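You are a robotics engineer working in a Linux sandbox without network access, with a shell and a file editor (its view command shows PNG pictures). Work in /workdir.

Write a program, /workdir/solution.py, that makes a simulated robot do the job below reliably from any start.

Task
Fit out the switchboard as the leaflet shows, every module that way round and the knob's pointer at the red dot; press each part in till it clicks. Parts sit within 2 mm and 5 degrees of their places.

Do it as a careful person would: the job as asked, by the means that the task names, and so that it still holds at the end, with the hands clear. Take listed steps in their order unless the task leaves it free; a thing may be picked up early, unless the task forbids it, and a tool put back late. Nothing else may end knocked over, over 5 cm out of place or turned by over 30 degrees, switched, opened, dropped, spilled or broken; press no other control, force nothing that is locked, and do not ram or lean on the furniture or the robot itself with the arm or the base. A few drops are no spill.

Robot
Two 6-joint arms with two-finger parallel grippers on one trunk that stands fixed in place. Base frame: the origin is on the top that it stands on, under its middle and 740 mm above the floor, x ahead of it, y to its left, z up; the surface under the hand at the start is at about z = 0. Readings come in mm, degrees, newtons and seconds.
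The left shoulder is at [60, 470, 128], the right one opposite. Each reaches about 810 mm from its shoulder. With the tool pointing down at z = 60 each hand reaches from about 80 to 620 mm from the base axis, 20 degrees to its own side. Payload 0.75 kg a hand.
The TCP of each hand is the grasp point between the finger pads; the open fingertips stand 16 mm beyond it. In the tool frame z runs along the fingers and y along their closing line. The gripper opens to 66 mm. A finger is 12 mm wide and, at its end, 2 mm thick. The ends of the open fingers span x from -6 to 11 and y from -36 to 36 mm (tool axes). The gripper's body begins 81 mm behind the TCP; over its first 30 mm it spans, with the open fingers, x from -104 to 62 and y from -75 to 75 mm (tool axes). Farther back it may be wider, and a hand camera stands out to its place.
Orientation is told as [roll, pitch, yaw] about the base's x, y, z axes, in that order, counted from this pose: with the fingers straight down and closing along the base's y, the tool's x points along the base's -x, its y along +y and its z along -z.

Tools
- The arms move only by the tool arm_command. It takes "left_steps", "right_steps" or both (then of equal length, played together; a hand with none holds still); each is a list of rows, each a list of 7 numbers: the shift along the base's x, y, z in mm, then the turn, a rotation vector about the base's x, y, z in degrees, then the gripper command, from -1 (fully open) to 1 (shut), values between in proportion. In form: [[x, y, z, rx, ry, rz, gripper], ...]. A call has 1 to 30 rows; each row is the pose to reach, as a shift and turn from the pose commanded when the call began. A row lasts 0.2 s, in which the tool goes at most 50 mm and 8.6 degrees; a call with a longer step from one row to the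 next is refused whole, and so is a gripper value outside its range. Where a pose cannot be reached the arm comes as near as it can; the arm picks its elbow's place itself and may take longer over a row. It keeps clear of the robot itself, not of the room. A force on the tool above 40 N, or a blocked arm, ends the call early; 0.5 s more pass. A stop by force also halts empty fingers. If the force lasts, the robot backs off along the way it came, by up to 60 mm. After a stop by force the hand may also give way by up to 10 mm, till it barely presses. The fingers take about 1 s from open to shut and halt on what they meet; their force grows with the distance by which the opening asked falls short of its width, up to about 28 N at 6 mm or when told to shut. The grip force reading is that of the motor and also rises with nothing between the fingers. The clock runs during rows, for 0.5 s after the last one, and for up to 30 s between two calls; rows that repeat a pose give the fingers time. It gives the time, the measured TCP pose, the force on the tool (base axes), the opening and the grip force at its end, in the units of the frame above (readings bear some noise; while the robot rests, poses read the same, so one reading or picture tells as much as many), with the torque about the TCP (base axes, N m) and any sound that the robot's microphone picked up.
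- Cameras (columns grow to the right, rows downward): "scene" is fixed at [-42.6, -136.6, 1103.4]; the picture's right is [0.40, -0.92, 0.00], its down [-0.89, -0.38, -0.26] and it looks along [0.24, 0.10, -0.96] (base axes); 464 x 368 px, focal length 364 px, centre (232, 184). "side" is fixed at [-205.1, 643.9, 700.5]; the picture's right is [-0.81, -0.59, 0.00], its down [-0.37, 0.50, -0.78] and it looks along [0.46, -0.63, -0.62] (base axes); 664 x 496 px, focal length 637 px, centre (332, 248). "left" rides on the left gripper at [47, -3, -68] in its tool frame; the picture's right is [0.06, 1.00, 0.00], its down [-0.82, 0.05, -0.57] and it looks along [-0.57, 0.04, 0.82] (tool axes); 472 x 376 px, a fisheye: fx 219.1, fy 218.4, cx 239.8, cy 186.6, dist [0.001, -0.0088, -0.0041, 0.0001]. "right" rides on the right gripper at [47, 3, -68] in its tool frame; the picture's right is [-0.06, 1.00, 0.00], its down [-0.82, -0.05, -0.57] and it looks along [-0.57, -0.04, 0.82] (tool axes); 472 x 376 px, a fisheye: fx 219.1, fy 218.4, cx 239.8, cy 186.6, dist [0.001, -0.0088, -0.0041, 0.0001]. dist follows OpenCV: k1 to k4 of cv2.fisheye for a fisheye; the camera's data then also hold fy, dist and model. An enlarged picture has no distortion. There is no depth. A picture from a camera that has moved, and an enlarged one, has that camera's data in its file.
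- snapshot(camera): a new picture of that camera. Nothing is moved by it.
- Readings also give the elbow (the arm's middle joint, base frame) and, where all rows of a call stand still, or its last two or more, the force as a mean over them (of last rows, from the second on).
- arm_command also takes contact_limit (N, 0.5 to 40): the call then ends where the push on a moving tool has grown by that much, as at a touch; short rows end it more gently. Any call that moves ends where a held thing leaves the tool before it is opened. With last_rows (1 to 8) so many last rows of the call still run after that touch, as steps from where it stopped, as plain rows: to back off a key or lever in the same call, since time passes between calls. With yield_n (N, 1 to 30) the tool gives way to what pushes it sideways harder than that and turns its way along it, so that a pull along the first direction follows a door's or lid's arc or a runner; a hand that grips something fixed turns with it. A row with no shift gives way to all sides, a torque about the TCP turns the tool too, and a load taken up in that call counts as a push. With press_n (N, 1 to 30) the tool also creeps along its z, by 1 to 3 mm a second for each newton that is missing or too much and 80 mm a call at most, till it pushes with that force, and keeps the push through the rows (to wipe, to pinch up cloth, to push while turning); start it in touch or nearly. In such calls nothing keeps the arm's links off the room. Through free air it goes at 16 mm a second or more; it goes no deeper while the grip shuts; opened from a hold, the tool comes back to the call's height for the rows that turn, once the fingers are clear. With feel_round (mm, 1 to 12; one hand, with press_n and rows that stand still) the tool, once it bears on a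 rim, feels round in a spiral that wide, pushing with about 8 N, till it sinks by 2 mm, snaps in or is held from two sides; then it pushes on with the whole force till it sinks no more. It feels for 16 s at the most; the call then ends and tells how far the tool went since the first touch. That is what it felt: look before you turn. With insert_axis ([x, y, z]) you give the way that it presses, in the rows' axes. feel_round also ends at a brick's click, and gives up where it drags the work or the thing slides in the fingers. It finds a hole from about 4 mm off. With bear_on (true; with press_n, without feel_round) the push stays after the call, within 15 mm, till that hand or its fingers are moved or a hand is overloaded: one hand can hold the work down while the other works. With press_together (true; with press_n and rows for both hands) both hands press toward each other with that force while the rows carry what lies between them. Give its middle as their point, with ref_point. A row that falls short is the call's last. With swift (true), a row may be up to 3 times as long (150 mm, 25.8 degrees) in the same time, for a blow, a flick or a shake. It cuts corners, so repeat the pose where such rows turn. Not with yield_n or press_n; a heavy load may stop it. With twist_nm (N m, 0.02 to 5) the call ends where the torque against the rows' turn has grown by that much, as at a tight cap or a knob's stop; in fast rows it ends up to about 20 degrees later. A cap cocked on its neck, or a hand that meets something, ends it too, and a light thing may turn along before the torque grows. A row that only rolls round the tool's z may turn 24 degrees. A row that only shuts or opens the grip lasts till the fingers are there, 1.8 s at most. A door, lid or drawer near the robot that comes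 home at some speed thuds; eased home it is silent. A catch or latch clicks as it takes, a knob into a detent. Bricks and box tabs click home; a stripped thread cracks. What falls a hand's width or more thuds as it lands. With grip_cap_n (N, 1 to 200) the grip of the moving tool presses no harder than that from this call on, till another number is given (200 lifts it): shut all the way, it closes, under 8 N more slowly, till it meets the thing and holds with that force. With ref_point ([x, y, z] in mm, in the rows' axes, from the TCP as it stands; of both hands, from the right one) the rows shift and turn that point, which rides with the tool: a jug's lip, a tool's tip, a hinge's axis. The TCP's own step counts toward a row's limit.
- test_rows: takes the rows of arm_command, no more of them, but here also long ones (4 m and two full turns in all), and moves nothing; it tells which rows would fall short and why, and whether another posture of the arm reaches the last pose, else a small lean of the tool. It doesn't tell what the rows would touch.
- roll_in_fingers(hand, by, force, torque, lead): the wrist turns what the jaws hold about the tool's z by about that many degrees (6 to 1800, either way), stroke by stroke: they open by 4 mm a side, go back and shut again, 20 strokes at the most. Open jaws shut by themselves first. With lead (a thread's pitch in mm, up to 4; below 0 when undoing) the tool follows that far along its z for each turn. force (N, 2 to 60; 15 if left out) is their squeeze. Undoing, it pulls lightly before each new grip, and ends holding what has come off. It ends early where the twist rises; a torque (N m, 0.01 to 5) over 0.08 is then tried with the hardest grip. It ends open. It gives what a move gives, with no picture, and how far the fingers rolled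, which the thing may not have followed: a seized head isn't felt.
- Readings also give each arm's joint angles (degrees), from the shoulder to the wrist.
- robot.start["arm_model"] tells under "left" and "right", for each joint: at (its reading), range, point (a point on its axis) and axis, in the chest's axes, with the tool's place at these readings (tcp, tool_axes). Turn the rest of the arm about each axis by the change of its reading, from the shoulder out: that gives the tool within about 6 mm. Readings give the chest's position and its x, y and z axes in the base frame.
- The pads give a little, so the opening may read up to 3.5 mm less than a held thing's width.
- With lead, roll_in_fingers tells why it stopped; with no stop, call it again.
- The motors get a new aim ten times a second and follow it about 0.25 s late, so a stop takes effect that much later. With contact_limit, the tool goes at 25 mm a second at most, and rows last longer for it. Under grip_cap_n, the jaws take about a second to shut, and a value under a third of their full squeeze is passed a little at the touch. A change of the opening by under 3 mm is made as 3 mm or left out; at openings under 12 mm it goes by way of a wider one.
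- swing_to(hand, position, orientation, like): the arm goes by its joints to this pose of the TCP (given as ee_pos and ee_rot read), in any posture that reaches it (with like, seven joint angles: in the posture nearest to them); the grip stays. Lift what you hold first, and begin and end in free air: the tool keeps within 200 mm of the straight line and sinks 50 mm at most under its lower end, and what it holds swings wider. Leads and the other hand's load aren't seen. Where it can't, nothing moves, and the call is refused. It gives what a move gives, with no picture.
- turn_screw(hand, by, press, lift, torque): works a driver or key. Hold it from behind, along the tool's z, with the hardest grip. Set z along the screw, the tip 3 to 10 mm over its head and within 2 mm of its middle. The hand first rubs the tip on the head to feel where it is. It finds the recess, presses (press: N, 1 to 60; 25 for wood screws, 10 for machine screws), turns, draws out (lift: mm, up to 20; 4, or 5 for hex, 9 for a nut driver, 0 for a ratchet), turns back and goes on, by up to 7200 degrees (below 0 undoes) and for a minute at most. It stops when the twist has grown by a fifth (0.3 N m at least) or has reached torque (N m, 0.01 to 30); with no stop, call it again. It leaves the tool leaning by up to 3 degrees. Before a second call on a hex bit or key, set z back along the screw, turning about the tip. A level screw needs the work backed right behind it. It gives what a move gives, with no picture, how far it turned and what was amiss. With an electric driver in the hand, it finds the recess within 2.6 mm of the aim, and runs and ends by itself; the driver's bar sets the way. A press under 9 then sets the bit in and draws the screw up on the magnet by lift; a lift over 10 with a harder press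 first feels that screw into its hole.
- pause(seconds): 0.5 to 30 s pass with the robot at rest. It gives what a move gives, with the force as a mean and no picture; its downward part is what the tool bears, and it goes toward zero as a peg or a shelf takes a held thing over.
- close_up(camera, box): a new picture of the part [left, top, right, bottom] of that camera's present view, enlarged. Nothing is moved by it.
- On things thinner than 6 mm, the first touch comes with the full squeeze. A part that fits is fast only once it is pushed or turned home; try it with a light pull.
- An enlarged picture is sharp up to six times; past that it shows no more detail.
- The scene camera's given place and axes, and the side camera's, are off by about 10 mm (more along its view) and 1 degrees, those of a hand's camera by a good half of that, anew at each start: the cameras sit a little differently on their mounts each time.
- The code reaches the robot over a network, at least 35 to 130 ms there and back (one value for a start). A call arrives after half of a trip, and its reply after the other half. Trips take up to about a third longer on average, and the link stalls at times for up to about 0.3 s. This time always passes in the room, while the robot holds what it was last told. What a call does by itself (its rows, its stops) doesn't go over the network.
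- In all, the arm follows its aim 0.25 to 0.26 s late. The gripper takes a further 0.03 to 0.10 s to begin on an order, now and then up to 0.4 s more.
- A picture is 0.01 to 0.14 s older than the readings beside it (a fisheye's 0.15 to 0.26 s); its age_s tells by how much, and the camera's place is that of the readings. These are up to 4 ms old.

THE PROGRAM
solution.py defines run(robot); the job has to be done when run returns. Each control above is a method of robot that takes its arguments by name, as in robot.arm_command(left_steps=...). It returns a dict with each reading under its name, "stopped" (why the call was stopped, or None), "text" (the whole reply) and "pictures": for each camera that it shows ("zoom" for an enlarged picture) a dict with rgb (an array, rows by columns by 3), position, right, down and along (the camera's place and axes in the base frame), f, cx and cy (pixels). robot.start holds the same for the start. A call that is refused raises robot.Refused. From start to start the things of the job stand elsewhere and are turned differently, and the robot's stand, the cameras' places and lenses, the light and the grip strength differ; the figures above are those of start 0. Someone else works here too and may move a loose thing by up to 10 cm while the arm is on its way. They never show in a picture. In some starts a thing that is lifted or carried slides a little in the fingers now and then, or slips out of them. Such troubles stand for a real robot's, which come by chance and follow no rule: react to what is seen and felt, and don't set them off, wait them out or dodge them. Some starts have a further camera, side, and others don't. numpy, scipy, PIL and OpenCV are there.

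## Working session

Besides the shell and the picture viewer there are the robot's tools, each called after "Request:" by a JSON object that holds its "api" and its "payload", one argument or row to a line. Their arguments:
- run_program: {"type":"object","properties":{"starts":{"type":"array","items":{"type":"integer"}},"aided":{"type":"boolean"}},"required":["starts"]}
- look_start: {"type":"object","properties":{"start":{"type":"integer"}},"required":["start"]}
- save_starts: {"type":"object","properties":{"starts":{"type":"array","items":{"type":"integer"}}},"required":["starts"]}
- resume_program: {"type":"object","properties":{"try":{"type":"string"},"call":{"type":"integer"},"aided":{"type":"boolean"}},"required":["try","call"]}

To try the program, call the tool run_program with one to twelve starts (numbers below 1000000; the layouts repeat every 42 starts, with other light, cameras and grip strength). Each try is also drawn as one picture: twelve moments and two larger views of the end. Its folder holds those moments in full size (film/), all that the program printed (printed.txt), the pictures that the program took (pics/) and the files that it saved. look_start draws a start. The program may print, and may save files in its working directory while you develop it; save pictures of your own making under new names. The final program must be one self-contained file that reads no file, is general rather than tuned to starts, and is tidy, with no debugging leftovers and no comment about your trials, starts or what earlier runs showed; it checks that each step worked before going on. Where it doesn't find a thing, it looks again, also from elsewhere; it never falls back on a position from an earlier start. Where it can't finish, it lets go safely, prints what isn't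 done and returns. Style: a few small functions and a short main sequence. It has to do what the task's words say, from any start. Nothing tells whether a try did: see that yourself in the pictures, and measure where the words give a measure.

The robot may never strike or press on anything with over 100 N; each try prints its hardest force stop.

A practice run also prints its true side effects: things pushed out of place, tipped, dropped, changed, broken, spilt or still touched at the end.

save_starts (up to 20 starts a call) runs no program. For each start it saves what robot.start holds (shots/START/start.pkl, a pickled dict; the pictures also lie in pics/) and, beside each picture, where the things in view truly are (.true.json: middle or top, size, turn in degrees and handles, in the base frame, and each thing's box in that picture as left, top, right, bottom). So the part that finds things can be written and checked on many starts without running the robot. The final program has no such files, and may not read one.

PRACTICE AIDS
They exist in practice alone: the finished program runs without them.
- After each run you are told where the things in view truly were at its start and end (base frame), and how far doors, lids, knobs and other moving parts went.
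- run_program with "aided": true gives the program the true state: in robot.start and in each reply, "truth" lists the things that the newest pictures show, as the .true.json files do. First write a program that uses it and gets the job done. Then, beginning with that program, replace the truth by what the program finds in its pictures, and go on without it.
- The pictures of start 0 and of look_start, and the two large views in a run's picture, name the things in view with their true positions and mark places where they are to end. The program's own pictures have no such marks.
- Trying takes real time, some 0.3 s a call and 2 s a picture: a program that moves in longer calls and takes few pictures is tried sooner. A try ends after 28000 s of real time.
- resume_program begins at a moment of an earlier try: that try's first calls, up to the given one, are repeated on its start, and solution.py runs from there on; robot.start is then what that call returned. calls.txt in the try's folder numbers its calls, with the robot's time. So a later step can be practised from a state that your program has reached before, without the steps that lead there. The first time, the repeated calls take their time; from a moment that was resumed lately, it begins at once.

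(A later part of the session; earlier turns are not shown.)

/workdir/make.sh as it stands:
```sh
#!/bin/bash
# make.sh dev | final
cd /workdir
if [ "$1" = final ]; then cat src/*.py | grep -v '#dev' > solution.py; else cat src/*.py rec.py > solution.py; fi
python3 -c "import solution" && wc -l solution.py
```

Request:
{"api": "run_program", "payload": {
  "starts": [168,277,279,281,282,283,285,286,288,289,290,292]
}}

```text
start 168: the program ran to its end; ended at 1564 s after 1144 calls; force stops 0; side effects: none; picture: runs/041_start168/film.png
truly, at the start (base frame, mm): switch box middle [201.0, -34.0, 20.0], turned -85.0 degrees; light switch module middle [118.0, -209.0, 15.0], turned -59.0 degrees; light switch module middle [351.0, 18.0, 15.0], turned -84.0 degrees; light switch module middle [134.0, 293.0, 10.0], turned 96.0 degrees; bell push module middle [242.0, -316.0, 10.0], turned -103.0 degrees; light switch module middle [-60.0, 76.0, 10.0], turned -67.0 degrees; light switch module middle [158.0, -288.0, 10.0], turned 132.0 degrees; fan regulator module middle [253.0, 279.0, 20.0], turned 45.0 degrees; fuse module middle [-49.0, -135.0, 15.0], turned -58.0 degrees; power switch module middle [239.0, 169.0, 10.0], turned 12.0 degrees; socket module middle [235.0, -227.0, 15.0], turned -85.0 degrees; power switch module middle [168.0, -383.0, 15.0], turned -72.0 degrees; socket module middle [165.0, 138.0, 15.0], turned -94.0 degrees; regulator knob middle [60.0, -323.0, 9.0], turned -46.0 degrees; cover frame middle [380.0, 260.0, 9.0], turned -81.0 degrees; cover frame middle [367.0, -331.0, 12.0], turned -104.0 degrees
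truly, at the end (base frame, mm): switch box middle [201.0, -34.0, 20.0], turned -85.0 degrees; light switch module middle [233.0, -43.0, 35.0], turned -85.0 degrees; light switch module middle [230.0, 2.0, 36.0], turned -85.0 degrees; light switch module middle [226.0, 47.0, 35.0], turned -85.0 degrees; bell push module middle [232.0, -20.0, 35.0], turned -85.0 degrees; light switch module middle [228.0, 25.0, 35.0], turned -85.0 degrees; light switch module middle [236.0, -65.0, 35.0], turned -85.0 degrees; fan regulator module middle [238.0, -99.0, 40.0], turned -85.0 degrees; fuse module middle [141.0, 29.0, 35.0], turned -85.0 degrees; power switch module middle [144.0, -5.0, 35.0], turned -85.0 degrees; socket module middle [152.0, -106.0, 35.0], turned -85.0 degrees; power switch module middle [149.0, -72.0, 35.0], turned -85.0 degrees; socket module middle [147.0, -38.0, 35.0], turned -85.0 degrees; regulator knob middle [238.0, -99.0, 58.0], turned -85.0 degrees; cover frame middle [233.0, -31.0, 44.0], turned -85.0 degrees; cover frame middle [147.0, -38.0, 44.0], turned -85.0 degrees

start 277: the program ran to its end; ended at 1212 s after 955 calls; force stops 0; side effects: none; picture: runs/041_start277/film.png
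truly, at the start (base frame, mm): switch box middle [311.0, 16.0, 20.0], turned 90.0 degrees; light switch module middle [233.0, -198.0, 10.0], turned -162.0 degrees; light switch module middle [344.0, 220.0, 10.0], turned 18.0 degrees; light switch module middle [37.0, 198.0, 10.0], turned 61.0 degrees; bell push module middle [358.0, -305.0, 10.0], turned 7.0 degrees; light switch module middle [157.0, 228.0, 15.0], turned -80.0 degrees; light switch module middle [154.0, -200.0, 10.0], turned 165.0 degrees; fan regulator module middle [348.0, 315.0, 20.0], turned 60.0 degrees; fuse module middle [165.0, -56.0, 15.0], turned -27.0 degrees; power switch module middle [227.0, 228.0, 10.0], turned -144.0 degrees; socket module middle [364.0, -195.0, 15.0], turned 129.0 degrees; power switch module middle [79.0, -274.0, 10.0], turned 92.0 degrees; socket module middle [141.0, 122.0, 15.0], turned -105.0 degrees; regulator knob middle [199.0, -287.0, 9.0], turned 120.0 degrees; cover frame middle [503.0, 358.0, 8.0], turned -97.0 degrees; cover frame middle [476.0, -219.0, 9.0], turned -81.0 degrees
truly, at the end (base frame, mm): switch box middle [311.0, 16.0, 20.0], turned 90.0 degrees; light switch module middle [280.0, -41.0, 35.0], turned 90.0 degrees; light switch module middle [279.0, 27.0, 35.0], turned 90.0 degrees; light switch module middle [280.0, -18.0, 35.0], turned 90.0 degrees; bell push module middle [279.0, 4.0, 35.0], turned 90.0 degrees; light switch module middle [279.0, 49.0, 35.0], turned 90.0 degrees; light switch module middle [279.0, -63.0, 35.0], turned 90.0 degrees; fan regulator module middle [279.0, 83.0, 40.0], turned 90.0 degrees; fuse module middle [366.0, -51.0, 35.0], turned 90.0 degrees; power switch module middle [365.0, 50.0, 35.0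], turned 90.0 degrees; socket module middle [365.0, 16.0, 35.0], turned 90.0 degrees; power switch module middle [366.0, -18.0, 35.0], turned 90.0 degrees; socket module middle [365.0, 84.0, 35.0], turned 90.0 degrees; regulator knob middle [279.0, 83.0, 58.0], turned 91.0 degrees; cover frame middle [365.0, 16.0, 44.0], turned -90.0 degrees; cover frame middle [279.0, 16.0, 44.0], turned -90.0 degrees

start 279: the program ran to its end; ended at 1296 s after 988 calls; force stops 0; side effects: none; picture: runs/041_start279/film.png
truly, at the start (base frame, mm): switch box middle [232.0, 9.0, 20.0], turned 96.0 degrees; light switch module middle [302.0, -156.0, 10.0], turned 76.0 degrees; light switch module middle [258.0, 260.0, 10.0], turned -6.0 degrees; light switch module middle [96.0, 255.0, 10.0], turned 74.0 degrees; bell push module middle [280.0, -231.0, 15.0], turned -86.0 degrees; light switch module middle [168.0, 260.0, 10.0], turned -62.0 degrees; light switch module middle [130.0, -186.0, 10.0], turned 69.0 degrees; fan regulator module middle [302.0, 331.0, 20.0], turned 4.0 degrees; fuse module middle [24.0, -134.0, 15.0], turned -68.0 degrees; power switch module middle [214.0, 414.0, 10.0], turned -4.0 degrees; socket module middle [389.0, -121.0, 15.0], turned 73.0 degrees; power switch module middle [65.0, -297.0, 10.0], turned -47.0 degrees; socket module middle [172.0, 188.0, 15.0], turned -96.0 degrees; regulator knob middle [260.0, -322.0, 9.0], turned -43.0 degrees; cover frame middle [462.0, 294.0, 8.0], turned -109.0 degrees; cover frame middle [391.0, -269.0, 12.0], turned -88.0 degrees
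truly, at the end (base frame, mm): switch box middle [232.0, 8.0, 20.0], turned 96.0 degrees; light switch module middle [205.0, -51.0, 35.0], turned 95.0 degrees; light switch module middle [196.0, 39.0, 35.0], turned 96.0 degrees; light switch module middle [203.0, -28.0, 35.0], turned 96.0 degrees; bell push module middle [201.0, -6.0, 35.0], turned 95.0 degrees; light switch module middle [199.0, 16.0, 35.0], turned 96.0 degrees; light switch module middle [208.0, -73.0, 35.0], turned 95.0 degrees; fan regulator module middle [193.0, 72.0, 40.0], turned 96.0 degrees; fuse module middle [292.0, -54.0, 35.0], turned 96.0 degrees; power switch module middle [282.0, 47.0, 36.0], turned 96.0 degrees; socket module middle [285.0, 14.0, 35.0], turned 96.0 degrees; power switch module middle [289.0, -20.0, 35.0], turned 96.0 degrees; socket module middle [279.0, 81.0, 35.0], turned 96.0 degrees; regulator knob middle [193.0, 72.0, 58.0], turned 96.0 degrees; cover frame middle [285.0, 14.0, 44.0], turned -84.0 degrees; cover frame middle [200.0, 5.0, 44.0], turned -84.0 degrees

start 281: the program ran to its end; ended at 1331 s after 1011 calls; force stops 0; side effects: none; picture: runs/041_start281/film.png
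truly, at the start (base frame, mm): switch box middle [272.0, -34.0, 20.0], turned -81.0 degrees; light switch module middle [176.0, -231.0, 15.0], turned -114.0 degrees; light switch module middle [387.0, 144.0, 10.0], turned 145.0 degrees; light switch module middle [201.0, 280.0, 10.0], turned 165.0 degrees; bell push module middle [345.0, -345.0, 10.0], turned 25.0 degrees; light switch module middle [99.0, 23.0, 10.0], turned -74.0 degrees; light switch module middle [293.0, -256.0, 10.0], turned -101.0 degrees; fan regulator module middle [307.0, 241.0, 20.0], turned -101.0 degrees; fuse module middle [112.0, -223.0, 15.0], turned -88.0 degrees; power switch module middle [429.0, 240.0, 10.0], turned 72.0 degrees; socket module middle [433.0, -167.0, 15.0], turned 99.0 degrees; power switch module middle [13.0, -241.0, 10.0], turned 57.0 degrees; socket module middle [302.0, 169.0, 15.0], turned -94.0 degrees; regulator knob middle [333.0, -418.0, 9.0], turned 177.0 degrees; cover frame middle [518.0, 240.0, 4.0], turned -98.0 degrees; cover frame middle [440.0, -340.0, 12.0], turned -90.0 degrees
truly, at the end (base frame, mm): switch box middle [272.0, -33.0, 20.0], turned -81.0 degrees; light switch module middle [305.0, -40.0, 35.0], turned -81.0 degrees; light switch module middle [295.0, 27.0, 35.0], turned -81.0 degrees; light switch module middle [291.0, 49.0, 35.0], turned -81.0 degrees; bell push module middle [302.0, -17.0, 35.0], turned -81.0 degrees; light switch module middle [298.0, 5.0, 35.0], turned -81.0 degrees; light switch module middle [309.0, -62.0, 35.0], turned -81.0 degrees; fan regulator module middle [314.0, -95.0, 40.0], turned -81.0 degrees; fuse module middle [208.0, 25.0, 35.0], turned -81.0 degrees; power switch module middle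 [213.0, -9.0, 35.0], turned -81.0 degrees; socket module middle [229.0, -109.0, 35.0], turned -81.0 degrees; power switch module middle [224.0, -75.0, 35.0], turned -81.0 degrees; socket module middle [218.0, -42.0, 35.0], turned -81.0 degrees; regulator knob middle [314.0, -95.0, 58.0], turned -81.0 degrees; cover frame middle [303.0, -28.0, 44.0], turned -81.0 degrees; cover frame middle [218.0, -42.0, 44.0], turned -81.0 degrees

start 282: the program ran to its end; ended at 1288 s after 949 calls; force stops 0; side effects: none; picture: runs/041_start282/film.png
truly, at the start (base frame, mm): switch box middle [258.0, -64.0, 20.0], turned 179.0 degrees; light switch module middle [265.0, -266.0, 10.0], turned 3.0 degrees; light switch module middle [218.0, 151.0, 15.0], turned -111.0 degrees; light switch module middle [136.0, 291.0, 10.0], turned -4.0 degrees; bell push module middle [328.0, -311.0, 10.0], turned 163.0 degrees; light switch module middle [51.0, 186.0, 10.0], turned -1.0 degrees; light switch module middle [207.0, -308.0, 15.0], turned -78.0 degrees; fan regulator module middle [311.0, 374.0, 20.0], turned -49.0 degrees; fuse module middle [198.0, -246.0, 15.0], turned -19.0 degrees; power switch module middle [292.0, 124.0, 15.0], turned -127.0 degrees; socket module middle [349.0, -226.0, 15.0], turned -92.0 degrees; power switch module middle [68.0, -306.0, 10.0], turned -129.0 degrees; socket module middle [129.0, 107.0, 15.0], turned -126.0 degrees; regulator knob middle [345.0, -400.0, 9.0], turned -69.0 degrees; cover frame middle [427.0, 227.0, 12.0], turned -92.0 degrees; cover frame middle [436.0, -317.0, 12.0], turned -89.0 degrees
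truly, at the end (base frame, mm): switch box middle [258.0, -64.0, 20.0], turned 179.0 degrees; light switch module middle [313.0, -97.0, 35.0], turned 179.0 degrees; light switch module middle [291.0, -96.0, 35.0], turned 179.0 degrees; light switch module middle [223.0, -95.0, 35.0], turned 179.0 degrees; bell push module middle [268.0, -96.0, 35.0], turned 179.0 degrees; light switch module middle [246.0, -96.0, 35.0], turned 179.0 degrees; light switch module middle [336.0, -98.0, 35.0], turned 179.0 degrees; fan regulator module middle [190.0, -95.0, 40.0], turned 179.0 degrees; fuse module middle [326.0, -11.0, 35.0], turned 179.0 degrees; power switch module middle [225.0, -10.0, 35.0], turned 179.0 degrees; socket module middle [259.0, -10.0, 35.0], turned 179.0 degrees; power switch module middle [293.0, -11.0, 35.0], turned 179.0 degrees; socket module middle [191.0, -9.0, 35.0], turned 179.0 degrees; regulator knob middle [190.0, -95.0, 58.0], turned 180.0 degrees; cover frame middle [259.0, -10.0, 44.0], turned -1.0 degrees; cover frame middle [257.0, -96.0, 44.0], turned -1.0 degrees

start 283: the program ran to its end; ended at 1122 s after 902 calls; force stops 0; side effects: none; picture: runs/041_start283/film.png
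truly, at the start (base frame, mm): switch box middle [373.0, -65.0, 20.0], turned 87.0 degrees; light switch module middle [257.0, -239.0, 15.0], turned -92.0 degrees; light switch module middle [345.0, 147.0, 10.0], turned 8.0 degrees; light switch module middle [50.0, 76.0, 10.0], turned -100.0 degrees; bell push module middle [329.0, -346.0, 10.0], turned 91.0 degrees; light switch module middle [136.0, 45.0, 10.0], turned -135.0 degrees; light switch module middle [264.0, -353.0, 10.0], turned -16.0 degrees; fan regulator module middle [269.0, 225.0, 20.0], turned 163.0 degrees; fuse module middle [125.0, -226.0, 15.0], turned 149.0 degrees; power switch module middle [366.0, 302.0, 10.0], turned -173.0 degrees; socket module middle [332.0, -235.0, 15.0], turned -9.0 degrees; power switch module middle [199.0, -301.0, 10.0], turned -154.0 degrees; socket module middle [254.0, 143.0, 15.0], turned -77.0 degrees; regulator knob middle [209.0, -469.0, 9.0], turned 12.0 degrees; cover frame middle [458.0, 260.0, 12.0], turned -98.0 degrees; cover frame middle [434.0, -360.0, 12.0], turned -76.0 degrees
truly, at the end (base frame, mm): switch box middle [373.0, -64.0, 20.0], turned 87.0 degrees; light switch module middle [338.0, -119.0, 35.0], turned 87.0 degrees; light switch module middle [343.0, -29.0, 35.0], turned 87.0 degrees; light switch module middle [342.0, -51.0, 35.0], turned 87.0 degrees; bell push module middle [341.0, -74.0, 35.0], turned 87.0 degrees; light switch module middle [339.0, -96.0, 35.0], turned 87.0 degrees; light switch module middle [337.0, -141.0, 35.0], turned 87.0 degrees; fan regulator module middle [344.0, 5.0, 40.0], turned 87.0 degrees; fuse module middle [423.0, -134.0, 35.0], turned 87.0 degrees; power switch module middle [429.0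, -33.0, 35.0], turned 87.0 degrees; socket module middle [427.0, -67.0, 35.0], turned 87.0 degrees; power switch module middle [425.0, -101.0, 35.0], turned 87.0 degrees; socket module middle [430.0, 0.0, 35.0], turned 87.0 degrees; regulator knob middle [344.0, 5.0, 58.0], turned 87.0 degrees; cover frame middle [341.0, -62.0, 44.0], turned -93.0 degrees; cover frame middle [427.0, -67.0, 44.0], turned -93.0 degrees

start 285: the program ran to its end; ended at 1836 s after 1467 calls; force stops 2, the hardest at 41 N; side effects: none; picture: runs/041_start285/film.png
truly, at the start (base frame, mm): switch box middle [331.0, -50.0, 20.0], turned -90.0 degrees; light switch module middle [196.0, -202.0, 10.0], turned -168.0 degrees; light switch module middle [285.0, 111.0, 10.0], turned 99.0 degrees; light switch module middle [167.0, 304.0, 10.0], turned 139.0 degrees; bell push module middle [375.0, -399.0, 10.0], turned -167.0 degrees; light switch module middle [10.0, 172.0, 10.0], turned -42.0 degrees; light switch module middle [129.0, -220.0, 10.0], turned 43.0 degrees; fan regulator module middle [345.0, 184.0, 20.0], turned 116.0 degrees; fuse module middle [78.0, -143.0, 15.0], turned 150.0 degrees; power switch module middle [257.0, 310.0, 10.0], turned 91.0 degrees; socket module middle [339.0, -241.0, 15.0], turned -94.0 degrees; power switch module middle [235.0, -380.0, 10.0], turned -60.0 degrees; socket module middle [204.0, 161.0, 15.0], turned -93.0 degrees; regulator knob middle [278.0, -444.0, 9.0], turned -47.0 degrees; cover frame middle [461.0, 254.0, 8.0], turned -86.0 degrees; cover frame middle [470.0, -320.0, 10.0], turned -85.0 degrees
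truly, at the end (base frame, mm): switch box middle [332.0, -49.0, 20.0], turned -90.0 degrees; light switch module middle [364.0, -61.0, 35.0], turned -90.0 degrees; light switch module middle [364.0, -16.0, 35.0], turned -90.0 degrees; light switch module middle [363.0, 29.0, 36.0], turned -90.0 degrees; bell push module middle [364.0, -38.0, 35.0], turned -90.0 degrees; light switch module middle [364.0, 7.0, 35.0], turned -90.0 degrees; light switch module middle [364.0, -83.0, 36.0], turned -90.0 degrees; fan regulator module middle [364.0, -117.0, 40.0], turned -90.0 degrees; fuse module middle [278.0, 18.0, 35.0], turned -90.0 degrees; power switch module middle [278.0, -16.0, 36.0], turned -90.0 degrees; socket module middle [278.0, -117.0, 35.0], turned -90.0 degrees; power switch module middle [278.0, -83.0, 35.0], turned -90.0 degrees; socket module middle [278.0, -49.0, 36.0], turned -90.0 degrees; regulator knob middle [364.0, -117.0, 58.0], turned -90.0 degrees; cover frame middle [278.0, -50.0, 44.0], turned -90.0 degrees; cover frame middle [364.0, -49.0, 44.0], turned -90.0 degrees
Not sure that it is home: light
Not sure that it is home: socket
Not sure that it is home: power

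start 286: the program ran to its end; ended at 1233 s after 972 calls; force stops 0; side effects: none; picture: runs/041_start286/film.png
truly, at the start (base frame, mm): switch box middle [272.0, -26.0, 20.0], turned -170.0 degrees; light switch module middle [234.0, -183.0, 15.0], turned -130.0 degrees; light switch module middle [321.0, 176.0, 10.0], turned 16.0 degrees; light switch module middle [78.0, 281.0, 10.0], turned -60.0 degrees; bell push module middle [338.0, -291.0, 10.0], turned 22.0 degrees; light switch module middle [123.0, 189.0, 10.0], turned 105.0 degrees; light switch module middle [268.0, -300.0, 10.0], turned -135.0 degrees; fan regulator module middle [320.0, 279.0, 20.0], turned -98.0 degrees; fuse module middle [134.0, -213.0, 15.0], turned -83.0 degrees; power switch module middle [180.0, 268.0, 10.0], turned 94.0 degrees; socket module middle [348.0, -202.0, 15.0], turned -126.0 degrees; power switch module middle [147.0, -316.0, 10.0], turned 80.0 degrees; socket module middle [213.0, 148.0, 15.0], turned -122.0 degrees; regulator knob middle [249.0, -405.0, 9.0], turned -172.0 degrees; cover frame middle [432.0, 236.0, 12.0], turned -99.0 degrees; cover frame middle [436.0, -358.0, 12.0], turned -94.0 degrees
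truly, at the end (base frame, mm): switch box middle [273.0, -26.0, 20.0], turned -170.0 degrees; light switch module middle [267.0, -60.0, 35.0], turned -170.0 degrees; light switch module middle [311.0, -52.0, 35.0], turned -171.0 degrees; light switch module middle [355.0, -45.0, 35.0], turned -170.0 degrees; bell push module middle [289.0, -56.0, 35.0], turned -170.0 degrees; light switch module middle [333.0, -48.0, 35.0], turned -170.0 degrees; light switch module middle [245.0, -64.0, 35.0], turned -170.0 degrees; fan regulator module middle [211.0, -69.0, 40.0], turned -170.0 degrees; fuse module middle [330.0, 38.0, 35.0], turned -170.0 degrees; power switch module middle [297.0, 33.0, 35.0], turned -170.0 degrees; socket module middle [197.0, 16.0, 35.0], turned -170.0 degrees; power switch module middle [230.0, 21.0, 35.0], turned -171.0 degrees; socket module middle [264.0, 27.0, 35.0], turned -170.0 degrees; regulator knob middle [211.0, -69.0, 58.0], turned -169.0 degrees; cover frame middle [264.0, 27.0, 44.0], turned -170.0 degrees; cover frame middle [278.0, -58.0, 44.0], turned -170.0 degrees

start 288: the program ran to its end; ended at 1179 s after 972 calls; force stops 0; side effects: none; picture: runs/041_start288/film.png
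truly, at the start (base frame, mm): switch box middle [361.0, -10.0, 20.0], turned -88.0 degrees; light switch module middle [173.0, -185.0, 10.0], turned -119.0 degrees; light switch module middle [394.0, 151.0, 15.0], turned -90.0 degrees; light switch module middle [89.0, 243.0, 10.0], turned 96.0 degrees; bell push module middle [376.0, -272.0, 10.0], turned 115.0 degrees; light switch module middle [164.0, 135.0, 10.0], turned -156.0 degrees; light switch module middle [304.0, -250.0, 10.0], turned 2.0 degrees; fan regulator module middle [246.0, 180.0, 20.0], turned -180.0 degrees; fuse module middle [67.0, -152.0, 15.0], turned 65.0 degrees; power switch module middle [187.0, 328.0, 10.0], turned 141.0 degrees; socket module middle [401.0, -190.0, 15.0], turned 22.0 degrees; power switch module middle [269.0, -389.0, 10.0], turned -158.0 degrees; socket module middle [178.0, 56.0, 15.0], turned 36.0 degrees; regulator knob middle [458.0, -305.0, 9.0], turned 65.0 degrees; cover frame middle [345.0, 290.0, 4.0], turned -99.0 degrees; cover frame middle [537.0, -340.0, 4.0], turned -82.0 degrees
truly, at the end (base frame, mm): switch box middle [361.0, -9.0, 20.0], turned -88.0 degrees; light switch module middle [394.0, -19.0, 35.0], turned -88.0 degrees; light switch module middle [391.0, 48.0, 35.0], turned -88.0 degrees; light switch module middle [391.0, 71.0, 35.0], turned -88.0 degrees; bell push module middle [393.0, 3.0, 35.0], turned -88.0 degrees; light switch module middle [392.0, 26.0, 35.0], turned -88.0 degrees; light switch module middle [394.0, -42.0, 36.0], turned -89.0 degrees; fan regulator module middle [395.0, -75.0, 40.0], turned -89.0 degrees; fuse module middle [305.0, 57.0, 35.0], turned -88.0 degrees; power switch module middle [306.0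, 23.0, 35.0], turned -89.0 degrees; socket module middle [309.0, -78.0, 35.0], turned -88.0 degrees; power switch module middle [308.0, -44.0, 35.0], turned -88.0 degrees; socket module middle [307.0, -10.0, 35.0], turned -88.0 degrees; regulator knob middle [395.0, -75.0, 58.0], turned -89.0 degrees; cover frame middle [393.0, -8.0, 44.0], turned -88.0 degrees; cover frame middle [307.0, -10.0, 44.0], turned -88.0 degrees

start 289: the program ran to its end; ended at 1403 s after 1013 calls; force stops 0; side effects: none; picture: runs/041_start289/film.png
truly, at the start (base frame, mm): switch box middle [287.0, -167.0, 20.0], turned -85.0 degrees; light switch module middle [269.0, -373.0, 15.0], turned -108.0 degrees; light switch module middle [204.0, 6.0, 10.0], turned -24.0 degrees; light switch module middle [126.0, 184.0, 10.0], turned -131.0 degrees; bell push module middle [341.0, -450.0, 10.0], turned -111.0 degrees; light switch module middle [39.0, -98.0, 10.0], turned -135.0 degrees; light switch module middle [160.0, -351.0, 10.0], turned -141.0 degrees; fan regulator module middle [310.0, 170.0, 20.0], turned 114.0 degrees; fuse module middle [67.0, -299.0, 15.0], turned 52.0 degrees; power switch module middle [260.0, 267.0, 10.0], turned -154.0 degrees; socket module middle [369.0, -350.0, 15.0], turned -92.0 degrees; power switch module middle [204.0, -425.0, 10.0], turned -17.0 degrees; socket module middle [214.0, 72.0, 15.0], turned -90.0 degrees; regulator knob middle [206.0, -511.0, 9.0], turned -60.0 degrees; cover frame middle [428.0, 131.0, 12.0], turned -95.0 degrees; cover frame middle [437.0, -440.0, 12.0], turned -90.0 degrees
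truly, at the end (base frame, mm): switch box middle [287.0, -167.0, 20.0], turned -85.0 degrees; light switch module middle [322.0, -198.0, 35.0], turned -86.0 degrees; light switch module middle [315.0, -108.0, 35.0], turned -85.0 degrees; light switch module middle [313.0, -86.0, 35.0], turned -85.0 degrees; bell push module middle [318.0, -153.0, 35.0], turned -86.0 degrees; light switch module middle [317.0, -131.0, 35.0], turned -86.0 degrees; light switch module middle [321.0, -176.0, 35.0], turned -85.0 degrees; fan regulator module middle [325.0, -232.0, 40.0], turned -86.0 degrees; fuse module middle [228.0, -104.0, 35.0], turned -85.0 degrees; power switch module middle [231.0, -138.0, 35.0], turned -86.0 degrees; socket module middle [239.0, -239.0, 35.0], turned -85.0 degrees; power switch module middle [236.0, -205.0, 35.0], turned -85.0 degrees; socket module middle [234.0, -171.0, 35.0], turned -85.0 degrees; regulator knob middle [325.0, -232.0, 58.0], turned -87.0 degrees; cover frame middle [319.0, -165.0, 44.0], turned -85.0 degrees; cover frame middle [234.0, -171.0, 44.0], turned -86.0 degrees

start 290: the program ran to its end; ended at 1234 s after 908 calls; force stops 0; side effects: none; picture: runs/041_start290/film.png
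truly, at the start (base frame, mm): switch box middle [331.0, -59.0, 20.0], turned 23.0 degrees; light switch module middle [208.0, -233.0, 15.0], turned -93.0 degrees; light switch module middle [329.0, 153.0, 15.0], turned -90.0 degrees; light switch module middle [184.0, 211.0, 10.0], turned -124.0 degrees; bell push module middle [395.0, -327.0, 15.0], turned -106.0 degrees; light switch module middle [129.0, 54.0, 10.0], turned 178.0 degrees; light switch module middle [329.0, -399.0, 10.0], turned -58.0 degrees; fan regulator module middle [317.0, 304.0, 20.0], turned 167.0 degrees; fuse module middle [184.0, -289.0, 15.0], turned -93.0 degrees; power switch module middle [285.0, 243.0, 10.0], turned -79.0 degrees; socket module middle [363.0, -250.0, 15.0], turned 37.0 degrees; power switch module middle [211.0, -417.0, 10.0], turned -97.0 degrees; socket module middle [259.0, 172.0, 15.0], turned 66.0 degrees; regulator knob middle [304.0, -520.0, 9.0], turned 180.0 degrees; cover frame middle [473.0, 256.0, 8.0], turned -84.0 degrees; cover frame middle [480.0, -356.0, 8.0], turned -94.0 degrees
truly, at the end (base frame, mm): switch box middle [331.0, -59.0, 20.0], turned 23.0 degrees; light switch module middle [266.0, -52.0, 35.0], turned 23.0 degrees; light switch module middle [328.0, -25.0, 35.0], turned 24.0 degrees; light switch module middle [349.0, -17.0, 35.0], turned 24.0 degrees; bell push module middle [308.0, -35.0, 35.0], turned 23.0 degrees; light switch module middle [287.0, -43.0, 35.0], turned 23.0 degrees; light switch module middle [246.0, -61.0, 35.0], turned 24.0 degrees; fan regulator module middle [380.0, -3.0, 40.0], turned 23.0 degrees; fuse module middle [290.0, -136.0, 35.0], turned 24.0 degrees; power switch module middle [383.0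, -95.0, 35.0], turned 23.0 degrees; socket module middle [352.0, -109.0, 35.0], turned 23.0 degrees; power switch module middle [321.0, -122.0, 35.0], turned 24.0 degrees; socket module middle [414.0, -82.0, 35.0], turned 23.0 degrees; regulator knob middle [380.0, -3.0, 58.0], turned 23.0 degrees; cover frame middle [318.0, -30.0, 44.0], turned -156.0 degrees; cover frame middle [352.0, -109.0, 44.0], turned -157.0 degrees

start 292: the program ran to its end; ended at 1296 s after 1006 calls; force stops 0; side effects: none; picture: runs/041_start292/film.png
truly, at the start (base frame, mm): switch box middle [355.0, 83.0, 20.0], turned -78.0 degrees; light switch module middle [227.0, -134.0, 10.0], turned 145.0 degrees; light switch module middle [335.0, 327.0, 10.0], turned 45.0 degrees; light switch module middle [154.0, 355.0, 10.0], turned 168.0 degrees; bell push module middle [318.0, -256.0, 10.0], turned -42.0 degrees; light switch module middle [105.0, 74.0, 10.0], turned -51.0 degrees; light switch module middle [123.0, -192.0, 10.0], turned -25.0 degrees; fan regulator module middle [314.0, 434.0, 20.0], turned 88.0 degrees; fuse module middle [93.0, -111.0, 15.0], turned 147.0 degrees; power switch module middle [318.0, 251.0, 15.0], turned -98.0 degrees; socket module middle [361.0, -131.0, 15.0], turned -23.0 degrees; power switch module middle [179.0, -317.0, 10.0], turned 150.0 degrees; socket module middle [161.0, 245.0, 15.0], turned 82.0 degrees; regulator knob middle [236.0, -270.0, 9.0], turned 84.0 degrees; cover frame middle [482.0, 369.0, 8.0], turned -76.0 degrees; cover frame middle [441.0, -235.0, 12.0], turned -89.0 degrees
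truly, at the end (base frame, mm): switch box middle [355.0, 83.0, 20.0], turned -78.0 degrees; light switch module middle [394.0, 57.0, 35.0], turned -78.0 degrees; light switch module middle [375.0, 145.0, 35.0], turned -78.0 degrees; light switch module middle [370.0, 167.0, 35.0], turned -77.0 degrees; bell push module middle [384.0, 101.0, 35.0], turned -78.0 degrees; light switch module middle [380.0, 123.0, 35.0], turned -78.0 degrees; light switch module middle [389.0, 79.0, 35.0], turned -78.0 degrees; fan regulator module middle [401.0, 24.0, 40.0], turned -78.0 degrees; fuse module middle [288.0, 137.0, 35.0], turned -78.0 degrees; power switch module middle [296.0, 105.0, 35.0], turned -78.0 degrees; socket module middle [317.0, 6.0, 35.0], turned -78.0 degrees; power switch module middle [310.0, 38.0, 35.0], turned -78.0 degrees; socket module middle [303.0, 71.0, 35.0], turned -78.0 degrees; regulator knob middle [401.0, 24.0, 58.0], turned -78.0 degrees; cover frame middle [387.0, 90.0, 44.0], turned -78.0 degrees; cover frame middle [303.0, 71.0, 44.0], turned -78.0 degrees
```

```bash
cd /workdir && cmp solution.py final_041.py && echo same; ls runs/041_start285 runs/041_start285/film; ls runs/041_start285/pics | wc -l; cat runs/041_start285/printed.txt; grep -n -v -E ' s (arm_command|test_rows|snapshot|close_up)$' runs/041_start285/calls.txt | head -20; cat replay.py | head -60
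```

```text
same
runs/041_start285:
calls.txt
film
film.png
pics
printed.txt
solution.py

runs/041_start285/film:
00_0s.png
01_68s.png
02_150s.png
03_289s.png
04_428s.png
05_630s.png
06_865s.png
07_1316s.png
08_1469s.png
09_1500s.png
10_1750s.png
11_1836s.png
798
Not sure that it is home: light
Not sure that it is home: socket
Not sure that it is home: power
"""replay.py run : run the recorded program against its recorded replies; pickle the job's state at each MISS"""
import sys, pickle, cv2, numpy as np, os, copy
run=sys.argv[1]; L=pickle.load(open(f'runs/{run}/rec.pkl','rb'))['log']
src=open(f'runs/{run}/solution.py' if os.path.exists(f'runs/{run}/solution.py') else 'solution.py').read().split('# ---- dev only'); src=src[0]+''.join('#'+x for x in src[2:])
import traceback; N=dict(sys=sys,traceback=traceback); exec(src,N); states=[]; J=[None]
class End(Exception): pass
class R:
    start=L[0][2]; i=0
    class Refused(Exception): pass
    def __getattr__(s,name):
        def call(**kw):
            R.i+=1
            if R.i>=len(L) or R.i>int(sys.argv[2]): raise End()
            n,k,r=L[R.i]
            if n!=name: print('diverged at',R.i,n,name); raise End()
            r=dict(r); r['pictures']={c:{**p,'rgb':cv2.imdecode(p['rgb'],1)} for c,p in r['pictures'].items()}; return r
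        return call
def snap(why):
    j=J[0]; states.append(dict(call=R.i,why=why,box=j.box,leaflet=j.leaflet,bare=j.bare.copy(),parts=[(p.kind,p.T) for p in j.parts],todo=list(j.todo),mend=j.scene.mend,
      arms=[dict(q=a.q,T=a.T,offsets=a.offsets,mount=a.mount,hold=a.hold,part=a.part and a.part.kind,gap=a.gap) for a in j.arms]))
def note(*a):
    if a[0] in('MISS','FITTED'): snap(' '.join(map(str,a)))
N['note']=note; N['keep']=lambda **k:None
init=N['Job'].__init__
def init2(s,r): init(s,r); J[0]=s
N['Job'].__init__=init2
try: N['run'](R())
except End: pass
pickle.dump(states,open(f'runs/{run}/states.pkl','wb')); print(run,[(s['call'],s['why'][:14]) for s in states if 'MISS' in s['why']])
```

View /workdir/runs/041_start285/film.png

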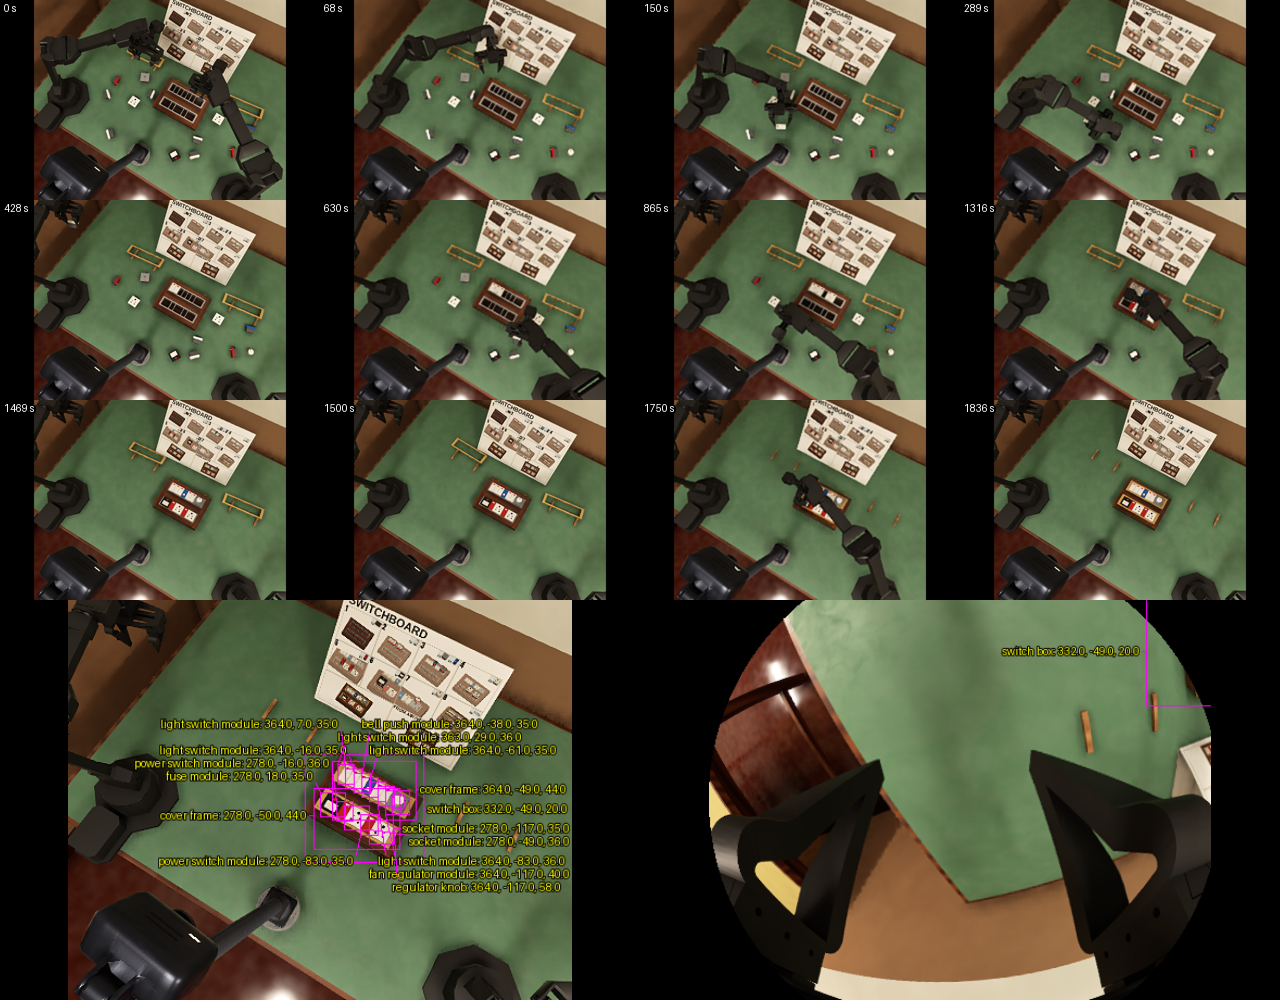

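```bash
cd /workdir && ./make.sh dev
```

```text
1675 solution.py
```

Request:
{"api": "run_program", "payload": {
  "starts": [285],
  "aided": true
}}

```text
start 285: the program ran to its end; ended at 1557 s after 1248 calls; force stops 0; side effects: none; picture: runs/042_start285/film.png
truly, at the start (base frame, mm): switch box middle [331.0, -50.0, 20.0], turned -90.0 degrees; light switch module middle [196.0, -202.0, 10.0], turned -168.0 degrees; light switch module middle [285.0, 111.0, 10.0], turned 99.0 degrees; light switch module middle [167.0, 304.0, 10.0], turned 139.0 degrees; bell push module middle [375.0, -399.0, 10.0], turned -167.0 degrees; light switch module middle [10.0, 172.0, 10.0], turned -42.0 degrees; light switch module middle [129.0, -220.0, 10.0], turned 43.0 degrees; fan regulator module middle [345.0, 184.0, 20.0], turned 116.0 degrees; fuse module middle [78.0, -143.0, 15.0], turned 150.0 degrees; power switch module middle [257.0, 310.0, 10.0], turned 91.0 degrees; socket module middle [339.0, -241.0, 15.0], turned -94.0 degrees; power switch module middle [235.0, -380.0, 10.0], turned -60.0 degrees; socket module middle [204.0, 161.0, 15.0], turned -93.0 degrees; regulator knob middle [278.0, -444.0, 9.0], turned -47.0 degrees; cover frame middle [461.0, 254.0, 8.0], turned -86.0 degrees; cover frame middle [470.0, -320.0, 10.0], turned -85.0 degrees
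truly, at the end (base frame, mm): switch box middle [331.0, -50.0, 20.0], turned -90.0 degrees; light switch module middle [363.0, -61.0, 35.0], turned -90.0 degrees; light switch module middle [363.0, -16.0, 35.0], turned -90.0 degrees; light switch module middle [363.0, 29.0, 36.0], turned -90.0 degrees; bell push module middle [363.0, -38.0, 35.0], turned -90.0 degrees; light switch module middle [363.0, 7.0, 35.0], turned -90.0 degrees; light switch module middle [363.0, -83.0, 35.0], turned -90.0 degrees; fan regulator module middle [363.0, -117.0, 40.0], turned -90.0 degrees; fuse module middle [277.0, 18.0, 35.0], turned -90.0 degrees; power switch module middle [277.0, -16.0, 36.0], turned -90.0 degrees; socket module middle [277.0, -117.0, 35.0], turned -90.0 degrees; power switch module middle [277.0, -84.0, 35.0], turned -90.0 degrees; socket module middle [277.0, -50.0, 36.0], turned -89.0 degrees; regulator knob middle [363.0, -117.0, 58.0], turned -90.0 degrees; cover frame middle [277.0, -50.0, 45.0], turned -90.0 degrees; cover frame middle [363.0, -50.0, 44.0], turned -90.0 degrees
Not sure that it is home: light
Not sure that it is home: socket
real 1686 cpu 178 fitted 15 misses 8
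```

```bash
cd /workdir; cp final_041.py solution.py; grep -n -E 'FITTED|MISS|STOP' runs/042_start285/notes.txt | cut -c1-150
```

```text
40:  88 MISS it has slid in the fingers 
45: 102 MISS it has slid in the fingers 
110: 214 FITTED light 0 279.60
150: 282 FITTED light 1 356.40
168: 323 MISS it has slid in the fingers 
173: 336 MISS it has slid in the fingers 
178: 349 MISS it has slid in the fingers 
208: 412 FITTED light 1 546.10
252: 500 FITTED light 1 658.70
300: 579 FITTED light 1 744.90
352: 669 FITTED regulator 1 852.60
393: 738 FITTED bell 1 928.70
431: 810 FITTED socket 0 1010.30
461: 856 FITTED socket 1 1062.80
469: 874 MISS it has slid in the fingers 
518: 971 FITTED power 1 1210.70
551:1035 FITTED power 1 1288.30
575:1073 FITTED fuse 1 1329.80
602:1111 FITTED knob 1 1368.50
612:1135 MISS it is not gripped well 
621:1154 MISS it is not gripped well 
661:1203 FITTED frame 1 1492.70
689:1245 FITTED frame 1 1548.80
```

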